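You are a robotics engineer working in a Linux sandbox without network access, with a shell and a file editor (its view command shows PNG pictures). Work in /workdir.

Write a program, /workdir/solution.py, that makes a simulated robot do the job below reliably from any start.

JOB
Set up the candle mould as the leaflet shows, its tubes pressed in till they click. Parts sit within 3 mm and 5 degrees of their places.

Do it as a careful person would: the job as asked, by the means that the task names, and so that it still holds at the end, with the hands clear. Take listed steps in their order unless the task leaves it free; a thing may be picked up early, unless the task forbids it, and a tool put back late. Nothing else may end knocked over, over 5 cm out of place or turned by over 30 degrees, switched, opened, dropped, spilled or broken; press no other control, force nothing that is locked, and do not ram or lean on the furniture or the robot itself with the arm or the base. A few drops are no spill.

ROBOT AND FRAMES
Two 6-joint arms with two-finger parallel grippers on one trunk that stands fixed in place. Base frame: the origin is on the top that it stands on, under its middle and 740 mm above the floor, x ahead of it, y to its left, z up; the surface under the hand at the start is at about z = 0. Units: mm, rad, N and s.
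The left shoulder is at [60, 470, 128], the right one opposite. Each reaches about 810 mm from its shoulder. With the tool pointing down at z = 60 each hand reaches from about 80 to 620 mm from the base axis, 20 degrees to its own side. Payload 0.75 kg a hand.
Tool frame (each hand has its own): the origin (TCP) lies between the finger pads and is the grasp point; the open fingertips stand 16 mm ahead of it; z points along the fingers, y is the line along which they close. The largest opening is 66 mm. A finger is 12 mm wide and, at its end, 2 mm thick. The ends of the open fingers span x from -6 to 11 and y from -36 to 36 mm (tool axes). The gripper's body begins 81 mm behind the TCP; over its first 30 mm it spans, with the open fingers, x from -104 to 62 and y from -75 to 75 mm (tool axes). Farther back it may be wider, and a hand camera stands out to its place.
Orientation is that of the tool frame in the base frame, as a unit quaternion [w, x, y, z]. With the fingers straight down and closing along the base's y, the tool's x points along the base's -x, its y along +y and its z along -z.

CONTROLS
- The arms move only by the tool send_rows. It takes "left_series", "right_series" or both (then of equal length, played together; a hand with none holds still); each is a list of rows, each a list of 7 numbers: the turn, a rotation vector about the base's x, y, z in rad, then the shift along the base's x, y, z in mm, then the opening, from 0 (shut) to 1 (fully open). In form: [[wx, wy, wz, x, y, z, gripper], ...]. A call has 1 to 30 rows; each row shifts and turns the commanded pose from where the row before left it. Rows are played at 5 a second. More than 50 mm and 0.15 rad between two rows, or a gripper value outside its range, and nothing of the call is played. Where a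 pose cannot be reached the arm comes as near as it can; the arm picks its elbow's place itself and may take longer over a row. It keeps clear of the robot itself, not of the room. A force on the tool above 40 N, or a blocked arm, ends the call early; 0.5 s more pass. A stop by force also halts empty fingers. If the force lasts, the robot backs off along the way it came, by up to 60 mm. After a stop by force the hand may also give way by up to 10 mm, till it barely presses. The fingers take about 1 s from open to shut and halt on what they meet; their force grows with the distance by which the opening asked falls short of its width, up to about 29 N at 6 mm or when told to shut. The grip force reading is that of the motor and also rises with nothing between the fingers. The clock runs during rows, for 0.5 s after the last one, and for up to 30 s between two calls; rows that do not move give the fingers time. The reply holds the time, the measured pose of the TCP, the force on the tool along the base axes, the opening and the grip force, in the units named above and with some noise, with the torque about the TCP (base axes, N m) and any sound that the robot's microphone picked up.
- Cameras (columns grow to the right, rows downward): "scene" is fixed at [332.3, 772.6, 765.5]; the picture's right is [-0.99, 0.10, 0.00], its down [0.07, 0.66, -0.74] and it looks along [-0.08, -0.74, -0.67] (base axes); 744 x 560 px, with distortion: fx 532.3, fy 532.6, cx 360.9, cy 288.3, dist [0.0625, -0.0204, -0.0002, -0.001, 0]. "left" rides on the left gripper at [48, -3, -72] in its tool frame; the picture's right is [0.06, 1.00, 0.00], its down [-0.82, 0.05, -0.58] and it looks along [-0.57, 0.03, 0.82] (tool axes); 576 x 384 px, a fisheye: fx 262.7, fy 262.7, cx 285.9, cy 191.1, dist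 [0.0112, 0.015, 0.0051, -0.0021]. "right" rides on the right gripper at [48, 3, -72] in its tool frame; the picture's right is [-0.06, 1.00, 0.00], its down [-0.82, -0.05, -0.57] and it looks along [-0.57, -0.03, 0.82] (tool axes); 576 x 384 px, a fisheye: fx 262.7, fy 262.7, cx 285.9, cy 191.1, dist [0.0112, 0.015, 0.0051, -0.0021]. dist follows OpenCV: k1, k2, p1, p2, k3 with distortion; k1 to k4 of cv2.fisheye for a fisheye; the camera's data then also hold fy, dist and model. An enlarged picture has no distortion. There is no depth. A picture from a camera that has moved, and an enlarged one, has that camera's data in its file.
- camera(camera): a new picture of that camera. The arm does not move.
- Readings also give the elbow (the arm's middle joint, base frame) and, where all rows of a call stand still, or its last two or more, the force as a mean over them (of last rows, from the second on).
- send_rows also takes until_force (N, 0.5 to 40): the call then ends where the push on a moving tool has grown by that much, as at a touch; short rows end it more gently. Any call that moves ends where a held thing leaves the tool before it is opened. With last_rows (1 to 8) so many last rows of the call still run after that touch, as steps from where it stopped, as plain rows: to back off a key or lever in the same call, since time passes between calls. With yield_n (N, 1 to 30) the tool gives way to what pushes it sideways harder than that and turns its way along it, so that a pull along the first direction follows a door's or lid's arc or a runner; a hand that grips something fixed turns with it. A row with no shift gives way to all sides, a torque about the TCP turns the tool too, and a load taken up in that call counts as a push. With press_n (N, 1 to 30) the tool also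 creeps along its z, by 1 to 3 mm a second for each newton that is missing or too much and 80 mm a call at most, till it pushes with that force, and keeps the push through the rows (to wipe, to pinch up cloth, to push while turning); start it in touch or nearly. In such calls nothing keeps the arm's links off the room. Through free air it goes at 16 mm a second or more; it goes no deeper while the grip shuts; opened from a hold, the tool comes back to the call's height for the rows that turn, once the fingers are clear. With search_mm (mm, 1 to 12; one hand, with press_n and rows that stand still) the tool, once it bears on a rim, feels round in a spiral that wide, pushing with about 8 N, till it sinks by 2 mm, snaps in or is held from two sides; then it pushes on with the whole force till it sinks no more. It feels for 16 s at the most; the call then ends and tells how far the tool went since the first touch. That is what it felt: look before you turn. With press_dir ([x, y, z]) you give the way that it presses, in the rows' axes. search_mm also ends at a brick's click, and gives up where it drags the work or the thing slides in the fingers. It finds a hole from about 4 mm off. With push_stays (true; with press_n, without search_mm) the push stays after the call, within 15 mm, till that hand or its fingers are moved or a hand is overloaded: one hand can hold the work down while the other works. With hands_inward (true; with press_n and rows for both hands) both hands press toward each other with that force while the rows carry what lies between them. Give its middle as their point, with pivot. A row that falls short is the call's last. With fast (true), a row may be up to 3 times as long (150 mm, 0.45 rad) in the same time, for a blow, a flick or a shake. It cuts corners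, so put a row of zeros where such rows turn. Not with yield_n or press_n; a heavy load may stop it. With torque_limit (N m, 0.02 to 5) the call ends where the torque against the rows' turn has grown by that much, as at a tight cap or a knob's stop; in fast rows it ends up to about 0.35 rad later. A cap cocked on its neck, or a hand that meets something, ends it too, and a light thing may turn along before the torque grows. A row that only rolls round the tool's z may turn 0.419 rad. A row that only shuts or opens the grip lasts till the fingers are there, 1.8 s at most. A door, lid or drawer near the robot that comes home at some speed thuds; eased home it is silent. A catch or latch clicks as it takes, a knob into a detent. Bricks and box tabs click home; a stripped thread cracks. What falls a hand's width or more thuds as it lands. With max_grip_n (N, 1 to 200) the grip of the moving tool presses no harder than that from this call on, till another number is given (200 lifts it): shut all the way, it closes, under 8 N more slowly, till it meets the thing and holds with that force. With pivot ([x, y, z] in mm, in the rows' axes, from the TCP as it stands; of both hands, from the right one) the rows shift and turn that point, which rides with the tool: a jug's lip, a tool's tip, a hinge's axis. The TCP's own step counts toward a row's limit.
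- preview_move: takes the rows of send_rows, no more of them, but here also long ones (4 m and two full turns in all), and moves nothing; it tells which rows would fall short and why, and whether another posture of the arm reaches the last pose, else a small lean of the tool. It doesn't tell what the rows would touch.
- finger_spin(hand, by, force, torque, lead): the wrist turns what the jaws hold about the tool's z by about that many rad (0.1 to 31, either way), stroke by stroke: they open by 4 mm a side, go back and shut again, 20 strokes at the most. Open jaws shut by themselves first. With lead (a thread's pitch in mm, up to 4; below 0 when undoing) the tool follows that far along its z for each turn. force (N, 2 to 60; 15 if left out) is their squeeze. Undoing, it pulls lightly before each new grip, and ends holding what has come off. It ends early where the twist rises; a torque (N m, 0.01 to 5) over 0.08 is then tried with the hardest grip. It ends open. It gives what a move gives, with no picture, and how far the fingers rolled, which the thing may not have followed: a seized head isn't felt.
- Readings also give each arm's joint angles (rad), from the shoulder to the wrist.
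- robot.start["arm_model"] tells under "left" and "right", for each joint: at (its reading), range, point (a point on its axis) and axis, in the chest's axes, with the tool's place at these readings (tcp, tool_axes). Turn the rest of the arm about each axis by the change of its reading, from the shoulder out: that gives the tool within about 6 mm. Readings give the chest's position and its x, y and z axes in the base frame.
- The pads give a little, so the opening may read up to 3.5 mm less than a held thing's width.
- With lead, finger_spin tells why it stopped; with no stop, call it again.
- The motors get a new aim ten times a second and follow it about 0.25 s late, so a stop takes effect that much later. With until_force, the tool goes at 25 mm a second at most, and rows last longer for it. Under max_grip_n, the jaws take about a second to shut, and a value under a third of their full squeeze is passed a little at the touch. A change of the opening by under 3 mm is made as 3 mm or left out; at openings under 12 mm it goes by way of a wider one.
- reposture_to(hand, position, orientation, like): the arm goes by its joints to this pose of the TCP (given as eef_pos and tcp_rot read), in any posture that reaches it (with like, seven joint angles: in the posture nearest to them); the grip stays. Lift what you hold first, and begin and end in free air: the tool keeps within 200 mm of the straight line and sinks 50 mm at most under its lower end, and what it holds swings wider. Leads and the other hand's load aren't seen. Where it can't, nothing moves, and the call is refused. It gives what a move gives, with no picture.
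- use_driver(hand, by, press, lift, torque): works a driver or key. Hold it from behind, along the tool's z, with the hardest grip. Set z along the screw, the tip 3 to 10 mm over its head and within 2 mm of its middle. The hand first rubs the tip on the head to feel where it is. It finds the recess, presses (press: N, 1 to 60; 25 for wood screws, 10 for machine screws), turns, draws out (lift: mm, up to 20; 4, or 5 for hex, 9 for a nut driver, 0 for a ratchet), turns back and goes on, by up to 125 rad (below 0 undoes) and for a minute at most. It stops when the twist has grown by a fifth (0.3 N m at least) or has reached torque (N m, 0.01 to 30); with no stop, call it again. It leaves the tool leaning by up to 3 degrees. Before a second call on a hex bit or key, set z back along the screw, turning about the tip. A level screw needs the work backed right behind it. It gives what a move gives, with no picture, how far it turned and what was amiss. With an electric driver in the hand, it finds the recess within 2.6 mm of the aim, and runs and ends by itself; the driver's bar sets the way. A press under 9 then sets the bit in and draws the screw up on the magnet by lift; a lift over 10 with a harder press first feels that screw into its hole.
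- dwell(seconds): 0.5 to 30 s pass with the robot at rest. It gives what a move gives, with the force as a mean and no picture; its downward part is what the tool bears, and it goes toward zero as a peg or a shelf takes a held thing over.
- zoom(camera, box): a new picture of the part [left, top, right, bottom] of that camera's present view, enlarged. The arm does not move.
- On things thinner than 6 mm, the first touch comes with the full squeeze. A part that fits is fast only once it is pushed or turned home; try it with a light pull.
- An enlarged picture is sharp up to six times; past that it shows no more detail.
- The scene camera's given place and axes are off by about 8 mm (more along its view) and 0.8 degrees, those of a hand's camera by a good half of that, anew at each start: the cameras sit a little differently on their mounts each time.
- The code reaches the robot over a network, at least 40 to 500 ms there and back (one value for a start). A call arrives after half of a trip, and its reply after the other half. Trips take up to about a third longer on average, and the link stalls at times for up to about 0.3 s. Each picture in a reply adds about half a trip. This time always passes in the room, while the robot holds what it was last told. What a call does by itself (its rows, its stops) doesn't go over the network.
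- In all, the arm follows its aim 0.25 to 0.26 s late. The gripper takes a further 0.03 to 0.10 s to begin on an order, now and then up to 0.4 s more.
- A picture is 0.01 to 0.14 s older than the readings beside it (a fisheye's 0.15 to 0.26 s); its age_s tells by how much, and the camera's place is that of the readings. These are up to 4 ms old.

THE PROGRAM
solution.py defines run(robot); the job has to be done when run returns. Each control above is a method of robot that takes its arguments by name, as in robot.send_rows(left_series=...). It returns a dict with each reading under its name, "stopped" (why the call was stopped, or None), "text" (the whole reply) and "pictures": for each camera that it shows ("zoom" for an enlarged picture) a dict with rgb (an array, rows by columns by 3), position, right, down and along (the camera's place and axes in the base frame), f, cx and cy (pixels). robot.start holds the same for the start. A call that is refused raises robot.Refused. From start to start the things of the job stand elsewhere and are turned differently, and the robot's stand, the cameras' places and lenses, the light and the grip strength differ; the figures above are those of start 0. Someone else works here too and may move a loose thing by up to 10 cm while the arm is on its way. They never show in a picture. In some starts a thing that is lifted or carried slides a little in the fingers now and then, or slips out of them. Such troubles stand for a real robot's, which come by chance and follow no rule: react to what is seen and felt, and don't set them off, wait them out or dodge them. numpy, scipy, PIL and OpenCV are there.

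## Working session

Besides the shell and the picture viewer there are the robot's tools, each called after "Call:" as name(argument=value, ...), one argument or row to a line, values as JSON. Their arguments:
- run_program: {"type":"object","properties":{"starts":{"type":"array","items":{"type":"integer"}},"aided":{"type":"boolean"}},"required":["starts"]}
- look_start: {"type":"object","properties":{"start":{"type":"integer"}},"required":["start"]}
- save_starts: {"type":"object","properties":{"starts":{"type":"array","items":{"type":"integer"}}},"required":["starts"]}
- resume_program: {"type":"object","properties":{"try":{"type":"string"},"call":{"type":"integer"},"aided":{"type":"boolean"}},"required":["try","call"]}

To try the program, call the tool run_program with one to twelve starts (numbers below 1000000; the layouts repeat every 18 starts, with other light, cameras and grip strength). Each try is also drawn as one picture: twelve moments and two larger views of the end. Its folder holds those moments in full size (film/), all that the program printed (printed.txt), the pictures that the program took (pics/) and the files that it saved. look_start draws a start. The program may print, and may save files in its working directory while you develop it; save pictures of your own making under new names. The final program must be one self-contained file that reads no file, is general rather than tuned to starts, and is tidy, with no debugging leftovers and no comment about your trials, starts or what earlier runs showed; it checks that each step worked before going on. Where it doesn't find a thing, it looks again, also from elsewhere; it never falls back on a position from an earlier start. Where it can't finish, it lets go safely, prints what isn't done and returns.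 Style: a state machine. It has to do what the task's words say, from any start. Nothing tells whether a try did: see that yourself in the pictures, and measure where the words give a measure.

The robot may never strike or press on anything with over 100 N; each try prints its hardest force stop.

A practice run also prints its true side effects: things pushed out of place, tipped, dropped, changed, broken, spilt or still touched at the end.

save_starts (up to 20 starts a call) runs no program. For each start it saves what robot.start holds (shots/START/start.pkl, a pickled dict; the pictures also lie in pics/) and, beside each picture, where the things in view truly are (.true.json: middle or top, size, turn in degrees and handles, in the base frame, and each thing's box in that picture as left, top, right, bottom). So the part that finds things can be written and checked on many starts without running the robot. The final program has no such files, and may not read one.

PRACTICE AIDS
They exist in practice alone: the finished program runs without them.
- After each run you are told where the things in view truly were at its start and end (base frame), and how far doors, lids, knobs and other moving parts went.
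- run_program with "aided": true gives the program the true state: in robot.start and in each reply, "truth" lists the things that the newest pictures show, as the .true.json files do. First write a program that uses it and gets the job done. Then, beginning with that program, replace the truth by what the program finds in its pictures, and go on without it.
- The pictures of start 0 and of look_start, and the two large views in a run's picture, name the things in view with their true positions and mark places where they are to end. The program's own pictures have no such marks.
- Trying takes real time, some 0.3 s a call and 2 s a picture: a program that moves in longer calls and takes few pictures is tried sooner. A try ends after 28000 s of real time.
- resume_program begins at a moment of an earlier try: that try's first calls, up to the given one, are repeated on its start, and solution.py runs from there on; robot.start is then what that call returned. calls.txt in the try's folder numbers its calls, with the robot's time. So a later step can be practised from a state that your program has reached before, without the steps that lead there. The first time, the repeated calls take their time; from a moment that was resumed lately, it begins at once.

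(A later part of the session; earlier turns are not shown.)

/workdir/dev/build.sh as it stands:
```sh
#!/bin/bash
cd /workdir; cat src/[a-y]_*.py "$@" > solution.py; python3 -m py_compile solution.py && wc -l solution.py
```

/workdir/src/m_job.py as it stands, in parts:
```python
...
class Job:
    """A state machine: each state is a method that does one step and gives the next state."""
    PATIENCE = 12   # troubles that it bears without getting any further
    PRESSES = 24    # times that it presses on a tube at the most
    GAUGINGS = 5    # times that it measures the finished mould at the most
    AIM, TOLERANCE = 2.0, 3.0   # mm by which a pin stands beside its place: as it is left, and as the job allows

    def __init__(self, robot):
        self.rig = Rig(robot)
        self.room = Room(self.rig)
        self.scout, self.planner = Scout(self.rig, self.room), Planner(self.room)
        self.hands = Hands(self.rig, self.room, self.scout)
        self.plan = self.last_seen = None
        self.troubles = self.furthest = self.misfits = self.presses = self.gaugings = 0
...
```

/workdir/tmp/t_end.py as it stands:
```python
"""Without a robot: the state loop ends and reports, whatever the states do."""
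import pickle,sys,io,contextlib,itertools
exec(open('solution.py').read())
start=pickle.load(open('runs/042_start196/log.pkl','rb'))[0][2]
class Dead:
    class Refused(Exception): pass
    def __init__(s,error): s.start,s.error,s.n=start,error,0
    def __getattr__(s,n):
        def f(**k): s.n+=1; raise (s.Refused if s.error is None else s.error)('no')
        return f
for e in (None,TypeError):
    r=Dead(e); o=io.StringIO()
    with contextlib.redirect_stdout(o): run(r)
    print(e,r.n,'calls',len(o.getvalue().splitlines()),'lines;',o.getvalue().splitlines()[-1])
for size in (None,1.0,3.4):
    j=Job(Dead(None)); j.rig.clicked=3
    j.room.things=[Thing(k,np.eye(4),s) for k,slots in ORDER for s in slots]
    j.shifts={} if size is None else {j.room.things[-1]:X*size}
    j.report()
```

```bash
cd /workdir; sed -i 's/AIM, TOLERANCE = 2.0, 3.0 /AIM, TOLERANCE = 1.8, 3.0 /' src/m_job.py; dev/build.sh; awk 'length>120' solution.py | wc -l; grep -n "open(\|pickle\|np.save\|np.load\|imwrite\|truth\|hook\|start 0\|trial\|DEBUG\|TODO" solution.py; grep -n "print(" solution.py; head -30 solution.py; timeout 300 python3 tmp/t_end.py 2>&1 | tail -8; python3 -m pyflakes solution.py 2>&1 | head; cp solution.py bak/solution_049.py; rm -rf bak/src_049; cp -r src bak/src_049
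```

```text
2496 solution.py
0
2245:                print(f"{state.__name__}: {trouble}")
2413:                print(f"check: the {kind} does not sit in its place")
2491:        print("Not done: " + ", ".join(undone) if undone else "The candle mould is set up.")
import itertools
from contextlib import suppress
from dataclasses import dataclass, replace

import cv2
import numpy as np
from scipy.optimize import least_squares
from scipy.spatial import ConvexHull
from scipy.spatial.transform import Rotation

X, Y, Z = np.eye(3)
DEG = np.pi / 180


# ------------------------------------------------------------------ poses (4 x 4 matrices, mm)

def unit(v):
    v = np.asarray(v, float)
    return v / np.maximum(np.linalg.norm(v, axis=-1, keepdims=True), 1e-12)


def wrap(angle):
    return (angle + np.pi) % (2 * np.pi) - np.pi


def rot(vector):
    return cv2.Rodrigues(np.asarray(vector, float))[0]


def rotvec(matrix):
None 17 calls 18 lines; Not done: 3 tube(s) not set in, 1 pan(s) not set in, 1 bar(s) not set in, 3 pin(s) not set in, the pins not measured to be in their places
<class 'TypeError'> 17 calls 18 lines; Not done: 3 tube(s) not set in, 1 pan(s) not set in, 1 bar(s) not set in, 3 pin(s) not set in, the pins not measured to be in their places
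Not done: the pins not measured to be in their places
The candle mould is set up.
Not done: the pins not measured to be in their places
python3.13: No module named pyflakes
```

Call:
run_program(
  starts=[240,241,242,243,244,245,246,247,249,250],
)

```text
start 240: the program ran to its end; ended at 928 s after 372 calls; force stops 0; side effects: none; picture: runs/049_start240/film.png
truly, at the start (base frame, mm): pouring pan middle [152.0, -255.0, 13.0], turned -11.0 degrees; wick bar middle [334.0, -180.0, 9.0], turned 130.0 degrees; wick pin middle [424.0, 238.0, 79.0], turned -81.0 degrees; wick pin middle [434.0, 179.0, 79.0], turned -81.0 degrees; mould tube middle [246.0, 104.0, 60.0], turned 52.0 degrees; mould tube middle [214.0, 35.0, 14.0], turned -35.0 degrees; mould tube middle [214.0, -71.0, 14.0], turned -3.0 degrees; pin block middle [432.0, 179.0, 25.0], turned -81.0 degrees; tube block middle [280.0, 320.0, 11.0], turned -90.0 degrees; leaflet middle [669.0, 21.0, 133.0], turned -85.0 degrees
truly, at the end (base frame, mm): pouring pan middle [310.0, 49.0, 147.0], turned -89.0 degrees; wick bar middle [310.0, 50.0, 158.0], turned 91.0 degrees; wick pin middle [309.0, 109.0, 111.0], turned -35.0 degrees; wick pin middle [309.0, 50.0, 111.0], turned -31.0 degrees; wick pin middle [310.0, -11.0, 111.0], turned -78.0 degrees; mould tube middle [310.0, 50.0, 80.0], turned -19.0 degrees; mould tube middle [310.0, 110.0, 80.0], turned 5.0 degrees; mould tube middle [310.0, -10.0, 80.0], turned -151.0 degrees; tube block middle [280.0, 320.0, 11.0], turned -90.0 degrees; pin block middle [433.0, 179.0, 25.0], turned -81.0 degrees
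take: the tube has been moved
The candle mould is set up.

start 241: the program ran to its end; ended at 812 s after 395 calls; force stops 0; side effects: none; picture: runs/049_start241/film.png
truly, at the start (base frame, mm): pouring pan middle [183.0, -248.0, 13.0], turned -74.0 degrees; wick bar middle [156.0, 9.0, 9.0], turned -23.0 degrees; wick pin middle [509.0, 315.0, 79.0], turned -113.0 degrees; wick pin middle [485.0, 260.0, 79.0], turned -113.0 degrees; wick pin middle [462.0, 205.0, 79.0], turned -113.0 degrees; mould tube middle [369.0, 496.0, 14.0], turned 141.0 degrees; mould tube middle [300.0, 187.0, 14.0], turned 94.0 degrees; mould tube middle [129.0, 315.0, 14.0], turned -52.0 degrees; tube block middle [280.0, 320.0, 11.0], turned -90.0 degrees; pin block middle [484.0, 261.0, 25.0], turned -113.0 degrees
truly, at the end (base frame, mm): pouring pan middle [310.0, 50.0, 147.0], turned 90.0 degrees; wick bar middle [310.0, 51.0, 158.0], turned 90.0 degrees; wick pin middle [310.0, 51.0, 111.0], turned -116.0 degrees; wick pin middle [310.0, 111.0, 111.0], turned -110.0 degrees; wick pin middle [310.0, -9.0, 111.0], turned -13.0 degrees; mould tube middle [310.0, 50.0, 80.0], turned -30.0 degrees; mould tube middle [310.0, -10.0, 80.0], turned -45.0 degrees; mould tube middle [310.0, 110.0, 80.0], turned -14.0 degrees; tube block middle [280.0, 320.0, 11.0], turned -90.0 degrees; pin block middle [483.0, 261.0, 25.0], turned -113.0 degrees
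take: the tube is not under the hand
The candle mould is set up.

start 242: the program ran to its end; ended at 771 s after 397 calls; force stops 0; side effects: none; picture: runs/049_start242/film.png
truly, at the start (base frame, mm): pouring pan middle [332.0, -290.0, 13.0], turned 103.0 degrees; wick bar middle [122.0, -112.0, 9.0], turned -113.0 degrees; wick pin middle [359.0, 254.0, 79.0], turned -91.0 degrees; wick pin middle [358.0, 194.0, 79.0], turned -91.0 degrees; wick pin middle [358.0, 134.0, 79.0], turned -91.0 degrees; mould tube middle [181.0, 41.0, 14.0], turned -122.0 degrees; mould tube middle [468.0, 40.0, 14.0], turned -91.0 degrees; mould tube middle [481.0, 272.0, 14.0], turned -129.0 degrees; pin block middle [357.0, 195.0, 25.0], turned -91.0 degrees; tube block middle [280.0, 220.0, 11.0], turned -90.0 degrees; leaflet middle [677.0, 26.0, 133.0], turned -92.0 degrees
truly, at the end (base frame, mm): pouring pan middle [311.0, -50.0, 147.0], turned -90.0 degrees; wick bar middle [311.0, -50.0, 158.0], turned 90.0 degrees; wick pin middle [311.0, -50.0, 111.0], turned -59.0 degrees; wick pin middle [310.0, 10.0, 111.0], turned -46.0 degrees; wick pin middle [310.0, -110.0, 111.0], turned -67.0 degrees; mould tube middle [310.0, 10.0, 80.0], turned 61.0 degrees; mould tube middle [310.0, -110.0, 80.0], turned -27.0 degrees; mould tube middle [310.0, -50.0, 80.0], turned 101.0 degrees; tube block middle [280.0, 220.0, 11.0], turned -90.0 degrees; pin block middle [357.0, 195.0, 25.0], turned -91.0 degrees
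The candle mould is set up.

start 243: the program ran to its end; ended at 961 s after 413 calls; force stops 0; side effects: none; picture: runs/049_start243/film.png
truly, at the start (base frame, mm): pouring pan middle [165.0, -117.0, 13.0], turned 78.0 degrees; wick bar middle [303.0, -361.0, 9.0], turned 17.0 degrees; wick pin middle [522.0, 175.0, 79.0], turned -118.0 degrees; wick pin middle [494.0, 122.0, 79.0], turned -118.0 degrees; wick pin middle [465.0, 69.0, 79.0], turned -118.0 degrees; mould tube middle [160.0, 140.0, 14.0], turned 169.0 degrees; mould tube middle [231.0, 47.0, 14.0], turned -50.0 degrees; mould tube middle [369.0, 174.0, 14.0], turned 163.0 degrees; tube block middle [280.0, 220.0, 11.0], turned -90.0 degrees; pin block middle [493.0, 123.0, 25.0], turned -118.0 degrees; leaflet middle [711.0, -124.0, 133.0], turned -91.0 degrees
truly, at the end (base frame, mm): pouring pan middle [310.0, -50.0, 147.0], turned -90.0 degrees; wick bar middle [311.0, -51.0, 158.0], turned -90.0 degrees; wick pin middle [311.0, -51.0, 111.0], turned -104.0 degrees; wick pin middle [311.0, 10.0, 111.0], turned 152.0 degrees; wick pin middle [311.0, -110.0, 111.0], turned -102.0 degrees; mould tube middle [310.0, 10.0, 80.0], turned -11.0 degrees; mould tube middle [310.0, -110.0, 80.0], turned 178.0 degrees; mould tube middle [310.0, -50.0, 80.0], turned -15.0 degrees; tube block middle [280.0, 220.0, 11.0], turned -90.0 degrees
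take: the pan is not under the hand
The candle mould is set up.

start 244: the program ran to its end; ended at 940 s after 433 calls; force stops 0; side effects: none; picture: runs/049_start244/film.png
truly, at the start (base frame, mm): pouring pan middle [47.0, -281.0, 13.0], turned -1.0 degrees; wick bar middle [343.0, -187.0, 9.0], turned 110.0 degrees; wick pin middle [296.0, 208.0, 79.0], turned -79.0 degrees; wick pin middle [308.0, 149.0, 79.0], turned -79.0 degrees; wick pin middle [320.0, 90.0, 79.0], turned -79.0 degrees; mould tube middle [66.0, 152.0, 14.0], turned 167.0 degrees; mould tube middle [180.0, 339.0, 14.0], turned -118.0 degrees; mould tube middle [311.0, -21.0, 14.0], turned -157.0 degrees; pin block middle [306.0, 149.0, 25.0], turned -79.0 degrees; tube block middle [180.0, 220.0, 11.0], turned -90.0 degrees
truly, at the end (base frame, mm): pouring pan middle [211.0, -50.0, 147.0], turned 90.0 degrees; wick bar middle [211.0, -50.0, 158.0], turned 90.0 degrees; wick pin middle [210.0, 10.0, 111.0], turned -155.0 degrees; wick pin middle [210.0, -50.0, 111.0], turned -99.0 degrees; wick pin middle [211.0, -109.0, 111.0], turned -100.0 degrees; mould tube middle [210.0, 10.0, 80.0], turned 45.0 degrees; mould tube middle [210.0, -110.0, 80.0], turned 97.0 degrees; mould tube middle [210.0, -50.0, 80.0], turned 45.0 degrees; tube block middle [180.0, 220.0, 11.0], turned -90.0 degrees; pin block middle [306.0, 150.0, 25.0], turned -78.0 degrees
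The candle mould is set up.

start 245: the program ran to its end; ended at 921 s after 434 calls; force stops 0; side effects: none; picture: runs/049_start245/film.png
truly, at the start (base frame, mm): pouring pan middle [272.0, -362.0, 13.0], turned 150.0 degrees; wick bar middle [409.0, -190.0, 9.0], turned 62.0 degrees; wick pin middle [316.0, 352.0, 79.0], turned -79.0 degrees; wick pin middle [328.0, 293.0, 79.0], turned -79.0 degrees; wick pin middle [339.0, 235.0, 79.0], turned -79.0 degrees; mould tube middle [401.0, 8.0, 14.0], turned -105.0 degrees; mould tube middle [223.0, 121.0, 60.0], turned 147.0 degrees; mould tube middle [448.0, 142.0, 14.0], turned 154.0 degrees; pin block middle [326.0, 294.0, 25.0], turned -79.0 degrees; tube block middle [230.0, 270.0, 11.0], turned -90.0 degrees; leaflet middle [662.0, -68.0, 133.0], turned -90.0 degrees
truly, at the end (base frame, mm): pouring pan middle [260.0, -1.0, 147.0], turned -90.0 degrees; wick bar middle [260.0, -1.0, 158.0], turned -90.0 degrees; wick pin middle [260.0, 0.0, 111.0], turned -71.0 degrees; wick pin middle [259.0, 60.0, 111.0], turned -39.0 degrees; wick pin middle [260.0, -60.0, 111.0], turned -92.0 degrees; mould tube middle [260.0, -60.0, 80.0], turned -38.0 degrees; mould tube middle [260.0, 0.0, 80.0], turned 73.0 degrees; mould tube middle [260.0, 60.0, 80.0], turned 46.0 degrees; pin block middle [326.0, 293.0, 25.0], turned -78.0 degrees; tube block middle [230.0, 270.0, 11.0], turned -90.0 degrees
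take: the tube has been moved
set_in: the pin does not go in
The candle mould is set up.

start 246: the program ran to its end; ended at 814 s after 394 calls; force stops 0; side effects: none; picture: runs/049_start246/film.png
truly, at the start (base frame, mm): pouring pan middle [161.0, -269.0, 13.0], turned -110.0 degrees; wick bar middle [365.0, -290.0, 9.0], turned 147.0 degrees; wick pin middle [401.0, 260.0, 79.0], turned -90.0 degrees; wick pin middle [401.0, 200.0, 79.0], turned -90.0 degrees; wick pin middle [401.0, 140.0, 79.0], turned -90.0 degrees; mould tube middle [329.0, 270.0, 14.0], turned -178.0 degrees; mould tube middle [478.0, 259.0, 14.0], turned 144.0 degrees; mould tube middle [118.0, 41.0, 14.0], turned 3.0 degrees; tube block middle [280.0, 220.0, 11.0], turned -90.0 degrees; pin block middle [400.0, 200.0, 25.0], turned -90.0 degrees; leaflet middle [658.0, 0.0, 133.0], turned -93.0 degrees
truly, at the end (base frame, mm): pouring pan middle [310.0, -50.0, 147.0], turned 90.0 degrees; wick bar middle [310.0, -50.0, 158.0], turned 90.0 degrees; wick pin middle [309.0, -50.0, 111.0], turned -82.0 degrees; wick pin middle [310.0, 9.0, 111.0], turned -56.0 degrees; wick pin middle [309.0, -110.0, 111.0], turned -99.0 degrees; mould tube middle [310.0, 10.0, 80.0], turned -30.0 degrees; mould tube middle [310.0, -50.0, 80.0], turned -2.0 degrees; mould tube middle [310.0, -110.0, 80.0], turned 164.0 degrees; tube block middle [280.0, 220.0, 11.0], turned -90.0 degrees; pin block middle [399.0, 200.0, 25.0], turned -89.0 degrees
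The candle mould is set up.

start 247: the program ran to its end; ended at 687 s after 335 calls; force stops 0; side effects: none; picture: runs/049_start247/film.png
truly, at the start (base frame, mm): pouring pan middle [125.0, -220.0, 13.0], turned -66.0 degrees; wick bar middle [366.0, -288.0, 9.0], turned -148.0 degrees; wick pin middle [370.0, 214.0, 79.0], turned -79.0 degrees; wick pin middle [381.0, 155.0, 79.0], turned -79.0 degrees; wick pin middle [392.0, 97.0, 79.0], turned -79.0 degrees; mould tube middle [510.0, 137.0, 14.0], turned -176.0 degrees; mould tube middle [117.0, 122.0, 14.0], turned 163.0 degrees; mould tube middle [375.0, 377.0, 14.0], turned 35.0 degrees; pin block middle [380.0, 156.0, 25.0], turned -79.0 degrees; tube block middle [280.0, 220.0, 11.0], turned -90.0 degrees; leaflet middle [671.0, -56.0, 133.0], turned -85.0 degrees
truly, at the end (base frame, mm): pouring pan middle [310.0, -51.0, 147.0], turned -90.0 degrees; wick bar middle [310.0, -51.0, 158.0], turned 90.0 degrees; wick pin middle [310.0, 9.0, 111.0], turned -30.0 degrees; wick pin middle [310.0, -52.0, 111.0], turned -42.0 degrees; wick pin middle [310.0, -110.0, 111.0], turned -100.0 degrees; mould tube middle [310.0, 10.0, 80.0], turned 59.0 degrees; mould tube middle [310.0, -50.0, 80.0], turned 90.0 degrees; mould tube middle [310.0, -110.0, 80.0], turned 62.0 degrees; tube block middle [280.0, 220.0, 11.0], turned -90.0 degrees; pin block middle [380.0, 156.0, 25.0], turned -79.0 degrees
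The candle mould is set up.

start 249: the program ran to its end; ended at 1008 s after 426 calls; force stops 0; side effects: none; picture: runs/049_start249/film.png
truly, at the start (base frame, mm): pouring pan middle [299.0, -337.0, 13.0], turned -135.0 degrees; wick bar middle [501.0, -132.0, 9.0], turned 170.0 degrees; wick pin middle [380.0, 145.0, 79.0], turned -71.0 degrees; wick pin middle [399.0, 88.0, 79.0], turned -71.0 degrees; wick pin middle [418.0, 31.0, 79.0], turned -71.0 degrees; mould tube middle [169.0, 277.0, 14.0], turned 18.0 degrees; mould tube middle [160.0, -3.0, 14.0], turned -58.0 degrees; mould tube middle [495.0, 344.0, 14.0], turned 124.0 degrees; pin block middle [397.0, 88.0, 25.0], turned -71.0 degrees; tube block middle [280.0, 220.0, 11.0], turned -90.0 degrees; leaflet middle [713.0, -126.0, 133.0], turned -89.0 degrees
truly, at the end (base frame, mm): pouring pan middle [310.0, -51.0, 147.0], turned 90.0 degrees; wick bar middle [311.0, -51.0, 158.0], turned 90.0 degrees; wick pin middle [310.0, -51.0, 111.0], turned -11.0 degrees; wick pin middle [310.0, 8.0, 111.0], turned -14.0 degrees; wick pin middle [310.0, -110.0, 111.0], turned -76.0 degrees; mould tube middle [310.0, -50.0, 80.0], turned 108.0 degrees; mould tube middle [310.0, -110.0, 80.0], turned -20.0 degrees; mould tube middle [310.0, 10.0, 80.0], turned 61.0 degrees; tube block middle [280.0, 220.0, 11.0], turned -90.0 degrees
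take: stopped in row 8 (left hand): the held thing left the tool; the commanded pose is now the measured one
carry: stopped in row 16 (right hand): the held thing left the tool; the commanded pose is now the measured one
The candle mould is set up.

start 250: the program ran to its end; ended at 884 s after 381 calls; force stops 0; side effects: none; picture: runs/049_start250/film.png
truly, at the start (base frame, mm): pouring pan middle [331.0, 244.0, 13.0], turned 112.0 degrees; wick bar middle [-18.0, 169.0, 9.0], turned 10.0 degrees; wick pin middle [57.0, -302.0, 79.0], turned 106.0 degrees; wick pin middle [41.0, -245.0, 79.0], turned 106.0 degrees; wick pin middle [24.0, -187.0, 79.0], turned 106.0 degrees; mould tube middle [210.0, -83.0, 14.0], turned 156.0 degrees; mould tube middle [355.0, -256.0, 14.0], turned -87.0 degrees; mould tube middle [317.0, 32.0, 14.0], turned 105.0 degrees; tube block middle [170.0, -270.0, 11.0], turned 90.0 degrees; pin block middle [42.0, -245.0, 25.0], turned 106.0 degrees
truly, at the end (base frame, mm): pouring pan middle [139.0, 0.0, 147.0], turned -90.0 degrees; wick bar middle [139.0, 0.0, 158.0], turned 90.0 degrees; wick pin middle [139.0, -1.0, 111.0], turned 35.0 degrees; wick pin middle [139.0, 60.0, 111.0], turned -24.0 degrees; wick pin middle [139.0, -60.0, 111.0], turned 23.0 degrees; mould tube middle [140.0, -60.0, 80.0], turned -75.0 degrees; mould tube middle [140.0, 60.0, 80.0], turned -104.0 degrees; mould tube middle [140.0, 0.0, 80.0], turned -16.0 degrees; tube block middle [170.0, -270.0, 11.0], turned 90.0 degrees
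The candle mould is set up.
```

View /workdir/runs/049_start249/film.png

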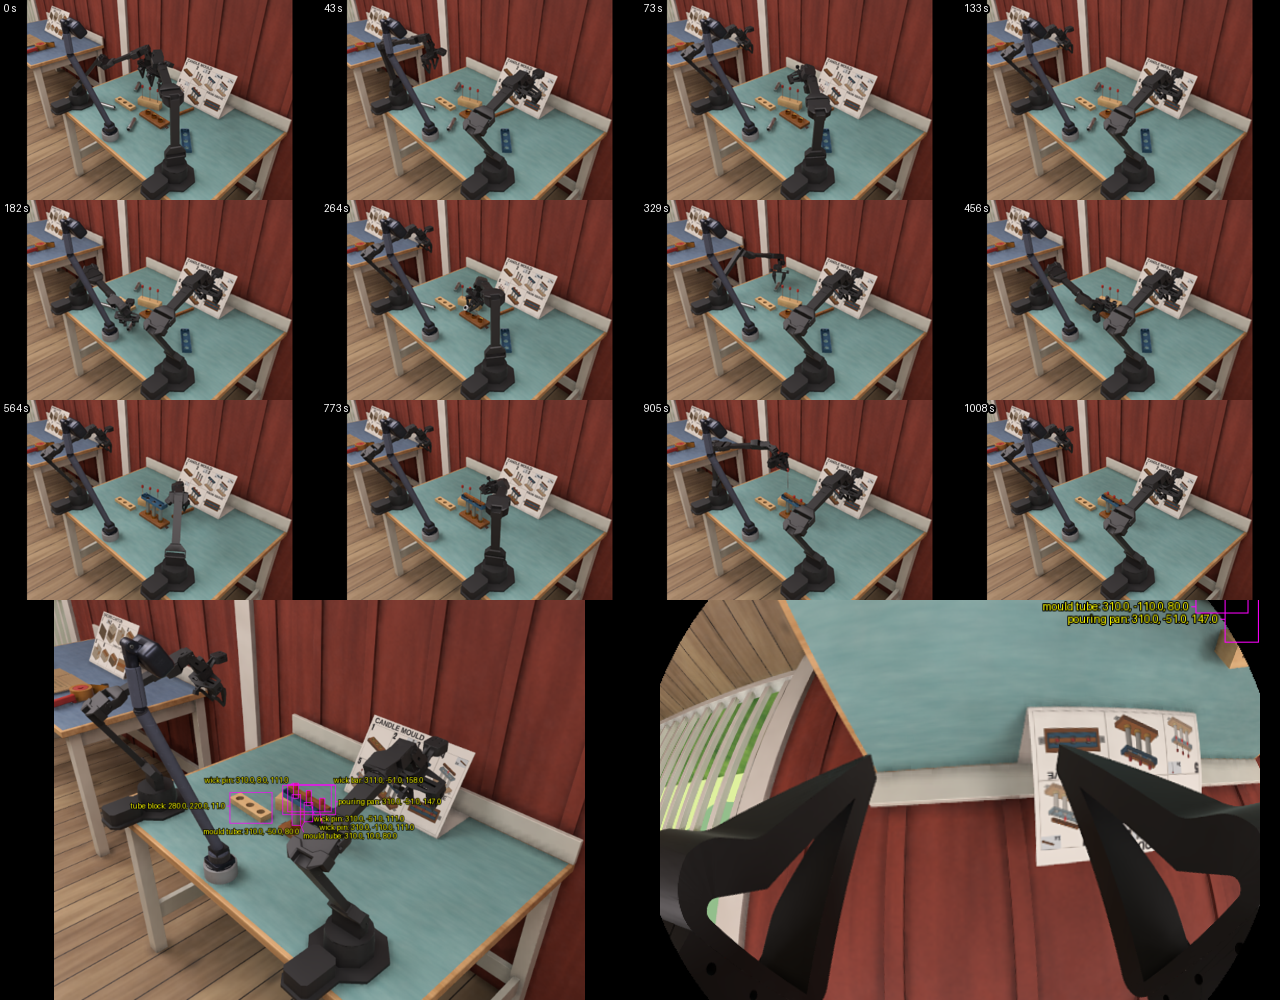

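View /workdir/runs/049_start245/film.png

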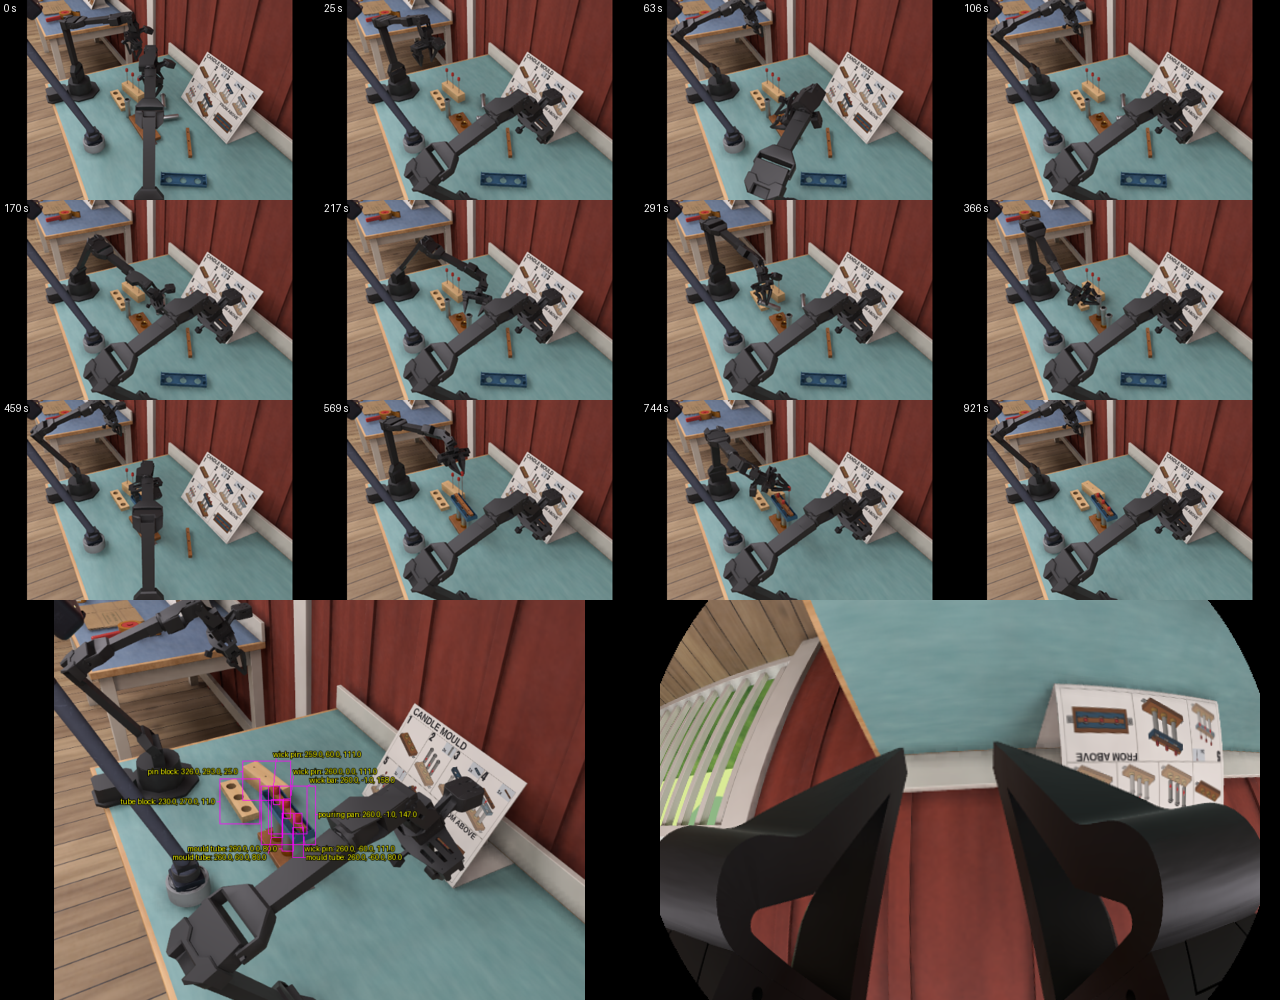

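```bash
cd /workdir; ls runs/049_start249; head -5 runs/049_start249/calls.txt | cut -c1-300; for d in runs/049_start*; do echo $d $(grep -ci click $d/calls.txt) $(grep -ci thud $d/calls.txt); done; cmp solution.py bak/solution_049.py && echo same
```

```text
calls.txt
film
film.png
pics
printed.txt
solution.py
1 3.8 s send_rows
2 9.0 s send_rows
3 9.4 s camera
4 9.9 s zoom
5 10.9 s zoom
runs/049_start240 0 0
runs/049_start241 0 0
runs/049_start242 0 0
runs/049_start243 0 0
runs/049_start244 0 0
runs/049_start245 0 0
runs/049_start246 0 0
runs/049_start247 0 0
runs/049_start249 0 0
runs/049_start250 0 0
same
```

Call:
run_program(
  starts=[251,252,253,254,255,256,257,266,258,259],
)

```text
start 251: the program ran to its end; ended at 926 s after 419 calls; force stops 0; side effects: none; picture: runs/050_start251/film.png
truly, at the start (base frame, mm): pouring pan middle [190.0, -224.0, 13.0], turned 104.0 degrees; wick bar middle [432.0, -234.0, 9.0], turned -131.0 degrees; wick pin middle [470.0, 160.0, 79.0], turned -91.0 degrees; wick pin middle [469.0, 100.0, 79.0], turned -91.0 degrees; wick pin middle [468.0, 40.0, 79.0], turned -91.0 degrees; mould tube middle [401.0, 281.0, 14.0], turned 9.0 degrees; mould tube middle [209.0, 385.0, 14.0], turned -167.0 degrees; mould tube middle [382.0, -179.0, 14.0], turned 81.0 degrees; tube block middle [280.0, 220.0, 11.0], turned -90.0 degrees; pin block middle [468.0, 101.0, 25.0], turned -91.0 degrees; leaflet middle [666.0, 9.0, 133.0], turned -79.0 degrees
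truly, at the end (base frame, mm): pouring pan middle [310.0, -50.0, 147.0], turned -91.0 degrees; wick bar middle [310.0, -49.0, 158.0], turned 89.0 degrees; wick pin middle [311.0, 10.0, 111.0], turned 180.0 degrees; wick pin middle [310.0, -49.0, 111.0], turned -82.0 degrees; wick pin middle [309.0, -109.0, 111.0], turned -77.0 degrees; mould tube middle [310.0, -50.0, 80.0], turned -32.0 degrees; mould tube middle [310.0, 10.0, 80.0], turned -13.0 degrees; mould tube middle [310.0, -110.0, 80.0], turned 180.0 degrees; tube block middle [280.0, 220.0, 11.0], turned -90.0 degrees
take: the tube is not under the hand
set_in: the tube does not go in
The candle mould is set up.

start 252: the program ran to its end; ended at 792 s after 415 calls; force stops 0; side effects: none; picture: runs/050_start252/film.png
truly, at the start (base frame, mm): pouring pan middle [304.0, 391.0, 13.0], turned 9.0 degrees; wick bar middle [25.0, 196.0, 9.0], turned 128.0 degrees; wick pin middle [11.0, -237.0, 79.0], turned 95.0 degrees; wick pin middle [6.0, -178.0, 79.0], turned 95.0 degrees; wick pin middle [2.0, -118.0, 79.0], turned 95.0 degrees; mould tube middle [311.0, -255.0, 14.0], turned -22.0 degrees; mould tube middle [211.0, -273.0, 14.0], turned -178.0 degrees; mould tube middle [255.0, 132.0, 14.0], turned -169.0 degrees; tube block middle [299.0, -165.0, 11.0], turned 71.0 degrees; pin block middle [7.0, -178.0, 25.0], turned 94.0 degrees
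truly, at the end (base frame, mm): pouring pan middle [190.0, 50.0, 147.0], turned -89.0 degrees; wick bar middle [189.0, 49.0, 158.0], turned -89.0 degrees; wick pin middle [189.0, -11.0, 111.0], turned 29.0 degrees; wick pin middle [189.0, 49.0, 111.0], turned 44.0 degrees; wick pin middle [188.0, 110.0, 111.0], turned 128.0 degrees; mould tube middle [190.0, -10.0, 80.0], turned -166.0 degrees; mould tube middle [190.0, 110.0, 80.0], turned 2.0 degrees; mould tube middle [190.0, 50.0, 80.0], turned -92.0 degrees; tube block middle [299.0, -165.0, 11.0], turned 71.0 degrees
take: the bar is not under the hand
The candle mould is set up.

start 253: the program ran to its end; ended at 936 s after 419 calls; force stops 0; side effects: none; picture: runs/050_start253/film.png
truly, at the start (base frame, mm): pouring pan middle [328.0, 230.0, 13.0], turned -2.0 degrees; wick bar middle [145.0, 138.0, 9.0], turned 15.0 degrees; wick pin middle [99.0, -309.0, 79.0], turned 90.0 degrees; wick pin middle [99.0, -249.0, 79.0], turned 90.0 degrees; wick pin middle [99.0, -189.0, 79.0], turned 90.0 degrees; mould tube middle [164.0, -308.0, 14.0], turned 7.0 degrees; mould tube middle [267.0, -430.0, 14.0], turned 89.0 degrees; mould tube middle [-34.0, -180.0, 14.0], turned -14.0 degrees; tube block middle [220.0, -270.0, 11.0], turned 90.0 degrees; pin block middle [100.0, -250.0, 25.0], turned 90.0 degrees
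truly, at the end (base frame, mm): pouring pan middle [191.0, 0.0, 147.0], turned -90.0 degrees; wick bar middle [191.0, 0.0, 158.0], turned -90.0 degrees; wick pin middle [190.0, 0.0, 111.0], turned 14.0 degrees; wick pin middle [190.0, 60.0, 111.0], turned 76.0 degrees; wick pin middle [190.0, -60.0, 111.0], turned -165.0 degrees; mould tube middle [190.0, 0.0, 80.0], turned -76.0 degrees; mould tube middle [190.0, 60.0, 80.0], turned -103.0 degrees; mould tube middle [190.0, -60.0, 80.0], turned -132.0 degrees; tube block middle [220.0, -270.0, 11.0], turned 90.0 degrees; pin block middle [99.0, -251.0, 25.0], turned 89.0 degrees
The candle mould is set up.

start 254: the program ran to its end; ended at 802 s after 360 calls; force stops 0; side effects: none; picture: runs/050_start254/film.png
truly, at the start (base frame, mm): pouring pan middle [193.0, -308.0, 13.0], turned 135.0 degrees; wick bar middle [438.0, -159.0, 9.0], turned -161.0 degrees; wick pin middle [536.0, 260.0, 79.0], turned -99.0 degrees; wick pin middle [526.0, 201.0, 79.0], turned -99.0 degrees; wick pin middle [517.0, 142.0, 79.0], turned -99.0 degrees; mould tube middle [418.0, 178.0, 14.0], turned -110.0 degrees; mould tube middle [281.0, 491.0, 14.0], turned 47.0 degrees; mould tube middle [381.0, 284.0, 14.0], turned 167.0 degrees; tube block middle [280.0, 320.0, 11.0], turned -90.0 degrees; pin block middle [525.0, 202.0, 25.0], turned -99.0 degrees
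truly, at the end (base frame, mm): pouring pan middle [309.0, 49.0, 147.0], turned 90.0 degrees; wick bar middle [309.0, 49.0, 158.0], turned -90.0 degrees; wick pin middle [309.0, 49.0, 111.0], turned -82.0 degrees; wick pin middle [308.0, 109.0, 111.0], turned -73.0 degrees; wick pin middle [309.0, -11.0, 111.0], turned -73.0 degrees; mould tube middle [310.0, -10.0, 80.0], turned -29.0 degrees; mould tube middle [310.0, 50.0, 80.0], turned -1.0 degrees; mould tube middle [310.0, 110.0, 80.0], turned -16.0 degrees; tube block middle [280.0, 320.0, 11.0], turned -90.0 degrees; pin block middle [525.0, 202.0, 25.0], turned -99.0 degrees
The candle mould is set up.

start 255: the program ran to its end; ended at 828 s after 344 calls; force stops 0; side effects: none; picture: runs/050_start255/film.png
truly, at the start (base frame, mm): pouring pan middle [283.0, -318.0, 13.0], turned 135.0 degrees; wick bar middle [170.0, -18.0, 9.0], turned 100.0 degrees; wick pin middle [517.0, 226.0, 79.0], turned -119.0 degrees; wick pin middle [487.0, 174.0, 79.0], turned -119.0 degrees; wick pin middle [458.0, 122.0, 79.0], turned -119.0 degrees; mould tube middle [527.0, 340.0, 14.0], turned 25.0 degrees; mould tube middle [149.0, 165.0, 14.0], turned 32.0 degrees; mould tube middle [280.0, 378.0, 14.0], turned 95.0 degrees; pin block middle [487.0, 175.0, 25.0], turned -119.0 degrees; tube block middle [280.0, 220.0, 11.0], turned -90.0 degrees; leaflet middle [691.0, -141.0, 133.0], turned -89.0 degrees
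truly, at the end (base frame, mm): pouring pan middle [310.0, -51.0, 147.0], turned 90.0 degrees; wick bar middle [310.0, -51.0, 158.0], turned 90.0 degrees; wick pin middle [310.0, -51.0, 111.0], turned -104.0 degrees; wick pin middle [310.0, 8.0, 111.0], turned -88.0 degrees; wick pin middle [310.0, -111.0, 111.0], turned -115.0 degrees; mould tube middle [310.0, 10.0, 80.0], turned 43.0 degrees; mould tube middle [310.0, -110.0, 80.0], turned 179.0 degrees; mould tube middle [310.0, -50.0, 80.0], turned -14.0 degrees; tube block middle [280.0, 220.0, 11.0], turned -90.0 degrees; pin block middle [486.0, 175.0, 25.0], turned -119.0 degrees
The candle mould is set up.

start 256: the program ran to its end; ended at 820 s after 371 calls; force stops 0; side effects: none; picture: runs/050_start256/film.png
truly, at the start (base frame, mm): pouring pan middle [198.0, -256.0, 13.0], turned 122.0 degrees; wick bar middle [387.0, -409.0, 9.0], turned 123.0 degrees; wick pin middle [387.0, 245.0, 79.0], turned -102.0 degrees; wick pin middle [374.0, 186.0, 79.0], turned -102.0 degrees; wick pin middle [362.0, 127.0, 79.0], turned -102.0 degrees; mould tube middle [148.0, -32.0, 14.0], turned -66.0 degrees; mould tube middle [253.0, 402.0, 14.0], turned 21.0 degrees; mould tube middle [243.0, -46.0, 14.0], turned -10.0 degrees; pin block middle [373.0, 187.0, 25.0], turned -102.0 degrees; tube block middle [280.0, 220.0, 11.0], turned -90.0 degrees; leaflet middle [568.0, -71.0, 133.0], turned -98.0 degrees
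truly, at the end (base frame, mm): pouring pan middle [309.0, -50.0, 147.0], turned 90.0 degrees; wick bar middle [309.0, -49.0, 158.0], turned -90.0 degrees; wick pin middle [308.0, 10.0, 111.0], turned -76.0 degrees; wick pin middle [309.0, -49.0, 111.0], turned -49.0 degrees; wick pin middle [310.0, -109.0, 111.0], turned -46.0 degrees; mould tube middle [310.0, 10.0, 80.0], turned 59.0 degrees; mould tube middle [310.0, -50.0, 80.0], turned 91.0 degrees; mould tube middle [310.0, -110.0, 80.0], turned -180.0 degrees; tube block middle [280.0, 220.0, 11.0], turned -90.0 degrees; pin block middle [373.0, 187.0, 25.0], turned -102.0 degrees
The candle mould is set up.

start 257: the program ran to its end; ended at 873 s after 393 calls; force stops 0; side effects: none; picture: runs/050_start257/film.png
truly, at the start (base frame, mm): pouring pan middle [492.0, -353.0, 13.0], turned 157.0 degrees; wick bar middle [391.0, -218.0, 9.0], turned 167.0 degrees; wick pin middle [359.0, 306.0, 79.0], turned -67.0 degrees; wick pin middle [383.0, 251.0, 79.0], turned -67.0 degrees; wick pin middle [407.0, 196.0, 79.0], turned -67.0 degrees; mould tube middle [325.0, 101.0, 14.0], turned -83.0 degrees; mould tube middle [164.0, -2.0, 14.0], turned -53.0 degrees; mould tube middle [185.0, 186.0, 14.0], turned 163.0 degrees; tube block middle [280.0, 220.0, 11.0], turned -90.0 degrees; pin block middle [381.0, 251.0, 25.0], turned -67.0 degrees; leaflet middle [667.0, -29.0, 133.0], turned -77.0 degrees
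truly, at the end (base frame, mm): pouring pan middle [311.0, -49.0, 147.0], turned 90.0 degrees; wick bar middle [310.0, -49.0, 158.0], turned 90.0 degrees; wick pin middle [310.0, -50.0, 111.0], turned -51.0 degrees; wick pin middle [309.0, 11.0, 111.0], turned -171.0 degrees; wick pin middle [310.0, -109.0, 111.0], turned -107.0 degrees; mould tube middle [310.0, -50.0, 80.0], turned 28.0 degrees; mould tube middle [310.0, -110.0, 80.0], turned 175.0 degrees; mould tube middle [310.0, 10.0, 80.0], turned -45.0 degrees; pin block middle [380.0, 251.0, 25.0], turned -66.0 degrees; tube block middle [280.0, 220.0, 11.0], turned -90.0 degrees
The candle mould is set up.

start 266: the program ran to its end; ended at 1004 s after 421 calls; force stops 0; side effects: none; picture: runs/050_start266/film.png
truly, at the start (base frame, mm): pouring pan middle [161.0, -279.0, 13.0], turned -80.0 degrees; wick bar middle [359.0, -273.0, 9.0], turned 130.0 degrees; wick pin middle [383.0, 311.0, 79.0], turned -54.0 degrees; wick pin middle [418.0, 262.0, 79.0], turned -54.0 degrees; wick pin middle [453.0, 213.0, 79.0], turned -54.0 degrees; mould tube middle [417.0, 133.0, 14.0], turned 81.0 degrees; mould tube middle [186.0, 29.0, 14.0], turned -12.0 degrees; mould tube middle [243.0, 161.0, 14.0], turned 90.0 degrees; tube block middle [230.0, 270.0, 11.0], turned -90.0 degrees; pin block middle [417.0, 262.0, 25.0], turned -54.0 degrees; leaflet middle [632.0, -113.0, 133.0], turned -81.0 degrees
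truly, at the end (base frame, mm): pouring pan middle [261.0, 0.0, 147.0], turned 90.0 degrees; wick bar middle [261.0, 0.0, 158.0], turned 90.0 degrees; wick pin middle [260.0, 0.0, 111.0], turned -133.0 degrees; wick pin middle [260.0, 60.0, 111.0], turned -127.0 degrees; wick pin middle [260.0, -60.0, 111.0], turned -70.0 degrees; mould tube middle [260.0, 60.0, 80.0], turned 148.0 degrees; mould tube middle [260.0, -60.0, 80.0], turned 180.0 degrees; mould tube middle [260.0, 0.0, 80.0], turned 111.0 degrees; pin block middle [417.0, 261.0, 25.0], turned -55.0 degrees; tube block middle [230.0, 271.0, 11.0], turned -90.0 degrees
take: the tube has been moved
The candle mould is set up.

start 258: the program ran to its end; ended at 851 s after 407 calls; force stops 0; side effects: none; picture: runs/050_start258/film.png
truly, at the start (base frame, mm): pouring pan middle [152.0, -255.0, 13.0], turned -11.0 degrees; wick bar middle [334.0, -180.0, 9.0], turned 130.0 degrees; wick pin middle [424.0, 238.0, 79.0], turned -81.0 degrees; wick pin middle [434.0, 179.0, 79.0], turned -81.0 degrees; wick pin middle [443.0, 120.0, 79.0], turned -81.0 degrees; mould tube middle [246.0, 104.0, 60.0], turned 52.0 degrees; mould tube middle [214.0, 35.0, 14.0], turned -35.0 degrees; mould tube middle [214.0, -71.0, 14.0], turned -3.0 degrees; pin block middle [432.0, 180.0, 25.0], turned -81.0 degrees; tube block middle [280.0, 320.0, 11.0], turned -90.0 degrees; leaflet middle [669.0, 22.0, 133.0], turned -85.0 degrees
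truly, at the end (base frame, mm): pouring pan middle [309.0, 50.0, 147.0], turned 90.0 degrees; wick bar middle [309.0, 50.0, 158.0], turned 90.0 degrees; wick pin middle [309.0, 50.0, 111.0], turned -31.0 degrees; wick pin middle [309.0, 111.0, 111.0], turned -49.0 degrees; wick pin middle [310.0, -10.0, 111.0], turned -77.0 degrees; mould tube middle [310.0, 50.0, 80.0], turned -16.0 degrees; mould tube middle [310.0, 110.0, 80.0], turned -22.0 degrees; mould tube middle [310.0, -10.0, 80.0], turned -149.0 degrees; tube block middle [280.0, 320.0, 11.0], turned -90.0 degrees; pin block middle [431.0, 180.0, 25.0], turned -80.0 degrees
take: the tube is not under the hand
The candle mould is set up.

start 259: the program ran to its end; ended at 876 s after 383 calls; force stops 0; side effects: none; picture: runs/050_start259/film.png
truly, at the start (base frame, mm): pouring pan middle [183.0, -248.0, 13.0], turned -74.0 degrees; wick bar middle [156.0, 9.0, 9.0], turned -23.0 degrees; wick pin middle [509.0, 315.0, 79.0], turned -113.0 degrees; wick pin middle [485.0, 260.0, 79.0], turned -113.0 degrees; wick pin middle [462.0, 205.0, 79.0], turned -113.0 degrees; mould tube middle [369.0, 496.0, 14.0], turned 141.0 degrees; mould tube middle [300.0, 187.0, 14.0], turned 94.0 degrees; mould tube middle [129.0, 315.0, 14.0], turned -52.0 degrees; pin block middle [484.0, 261.0, 25.0], turned -113.0 degrees; tube block middle [280.0, 320.0, 11.0], turned -90.0 degrees; leaflet middle [693.0, -52.0, 133.0], turned -95.0 degrees
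truly, at the end (base frame, mm): pouring pan middle [311.0, 50.0, 147.0], turned 90.0 degrees; wick bar middle [310.0, 50.0, 158.0], turned 90.0 degrees; wick pin middle [311.0, 110.0, 111.0], turned -100.0 degrees; wick pin middle [311.0, 50.0, 111.0], turned -87.0 degrees; wick pin middle [309.0, -10.0, 111.0], turned 15.0 degrees; mould tube middle [310.0, 50.0, 80.0], turned -14.0 degrees; mould tube middle [310.0, -10.0, 80.0], turned -39.0 degrees; mould tube middle [310.0, 110.0, 80.0], turned -14.0 degrees; tube block middle [280.0, 320.0, 11.0], turned -90.0 degrees; pin block middle [485.0, 261.0, 25.0], turned -113.0 degrees
set_in: the pin does not go in
The candle mould is set up.
```

View /workdir/runs/050_start251/film.png

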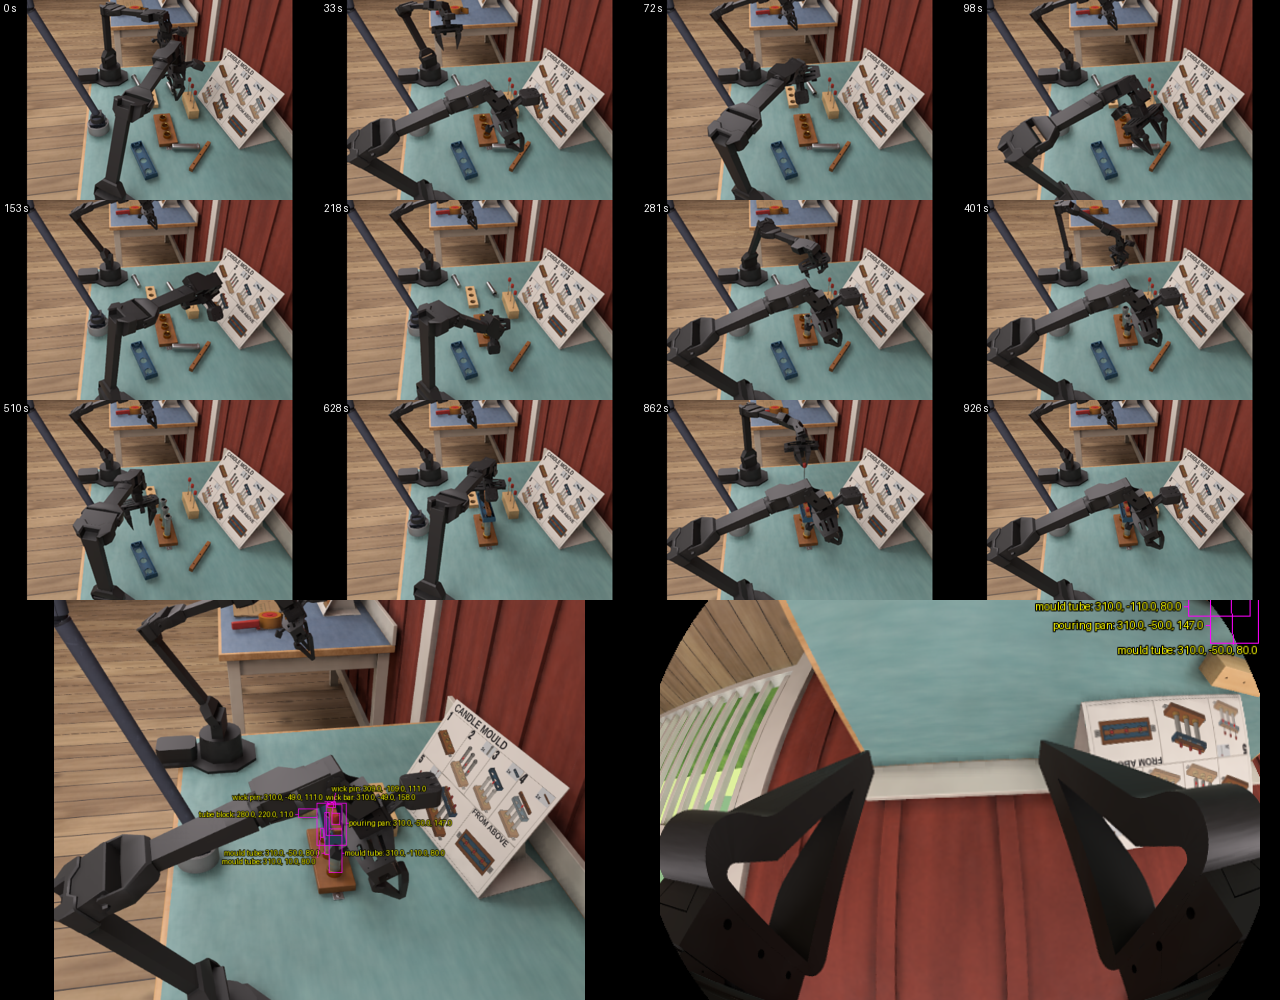

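```bash
cd /workdir; cmp solution.py runs/050_start251/solution.py && cmp solution.py runs/049_start240/solution.py && echo "final file = tested file"; cp solution.py bak/solution_final.py; grep -n "^import\|^from" solution.py; for d in runs/049_start* runs/050_start*; do grep -v "is set up" $d/printed.txt | sed "s|^|${d#runs/}: |" | cut -c1-110; done
```

```text
final file = tested file
1:import itertools
2:from contextlib import suppress
3:from dataclasses import dataclass, replace
5:import cv2
6:import numpy as np
7:from scipy.optimize import least_squares
8:from scipy.spatial import ConvexHull
9:from scipy.spatial.transform import Rotation
049_start240: take: the tube has been moved
049_start241: take: the tube is not under the hand
049_start243: take: the pan is not under the hand
049_start245: take: the tube has been moved
049_start245: set_in: the pin does not go in
049_start249: take: stopped in row 8 (left hand): the held thing left the tool; the commanded pose is now the 
049_start249: carry: stopped in row 16 (right hand): the held thing left the tool; the commanded pose is now t
050_start251: take: the tube is not under the hand
050_start251: set_in: the tube does not go in
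050_start252: take: the bar is not under the hand
050_start258: take: the tube is not under the hand
050_start259: set_in: the pin does not go in
050_start266: take: the tube has been moved
```

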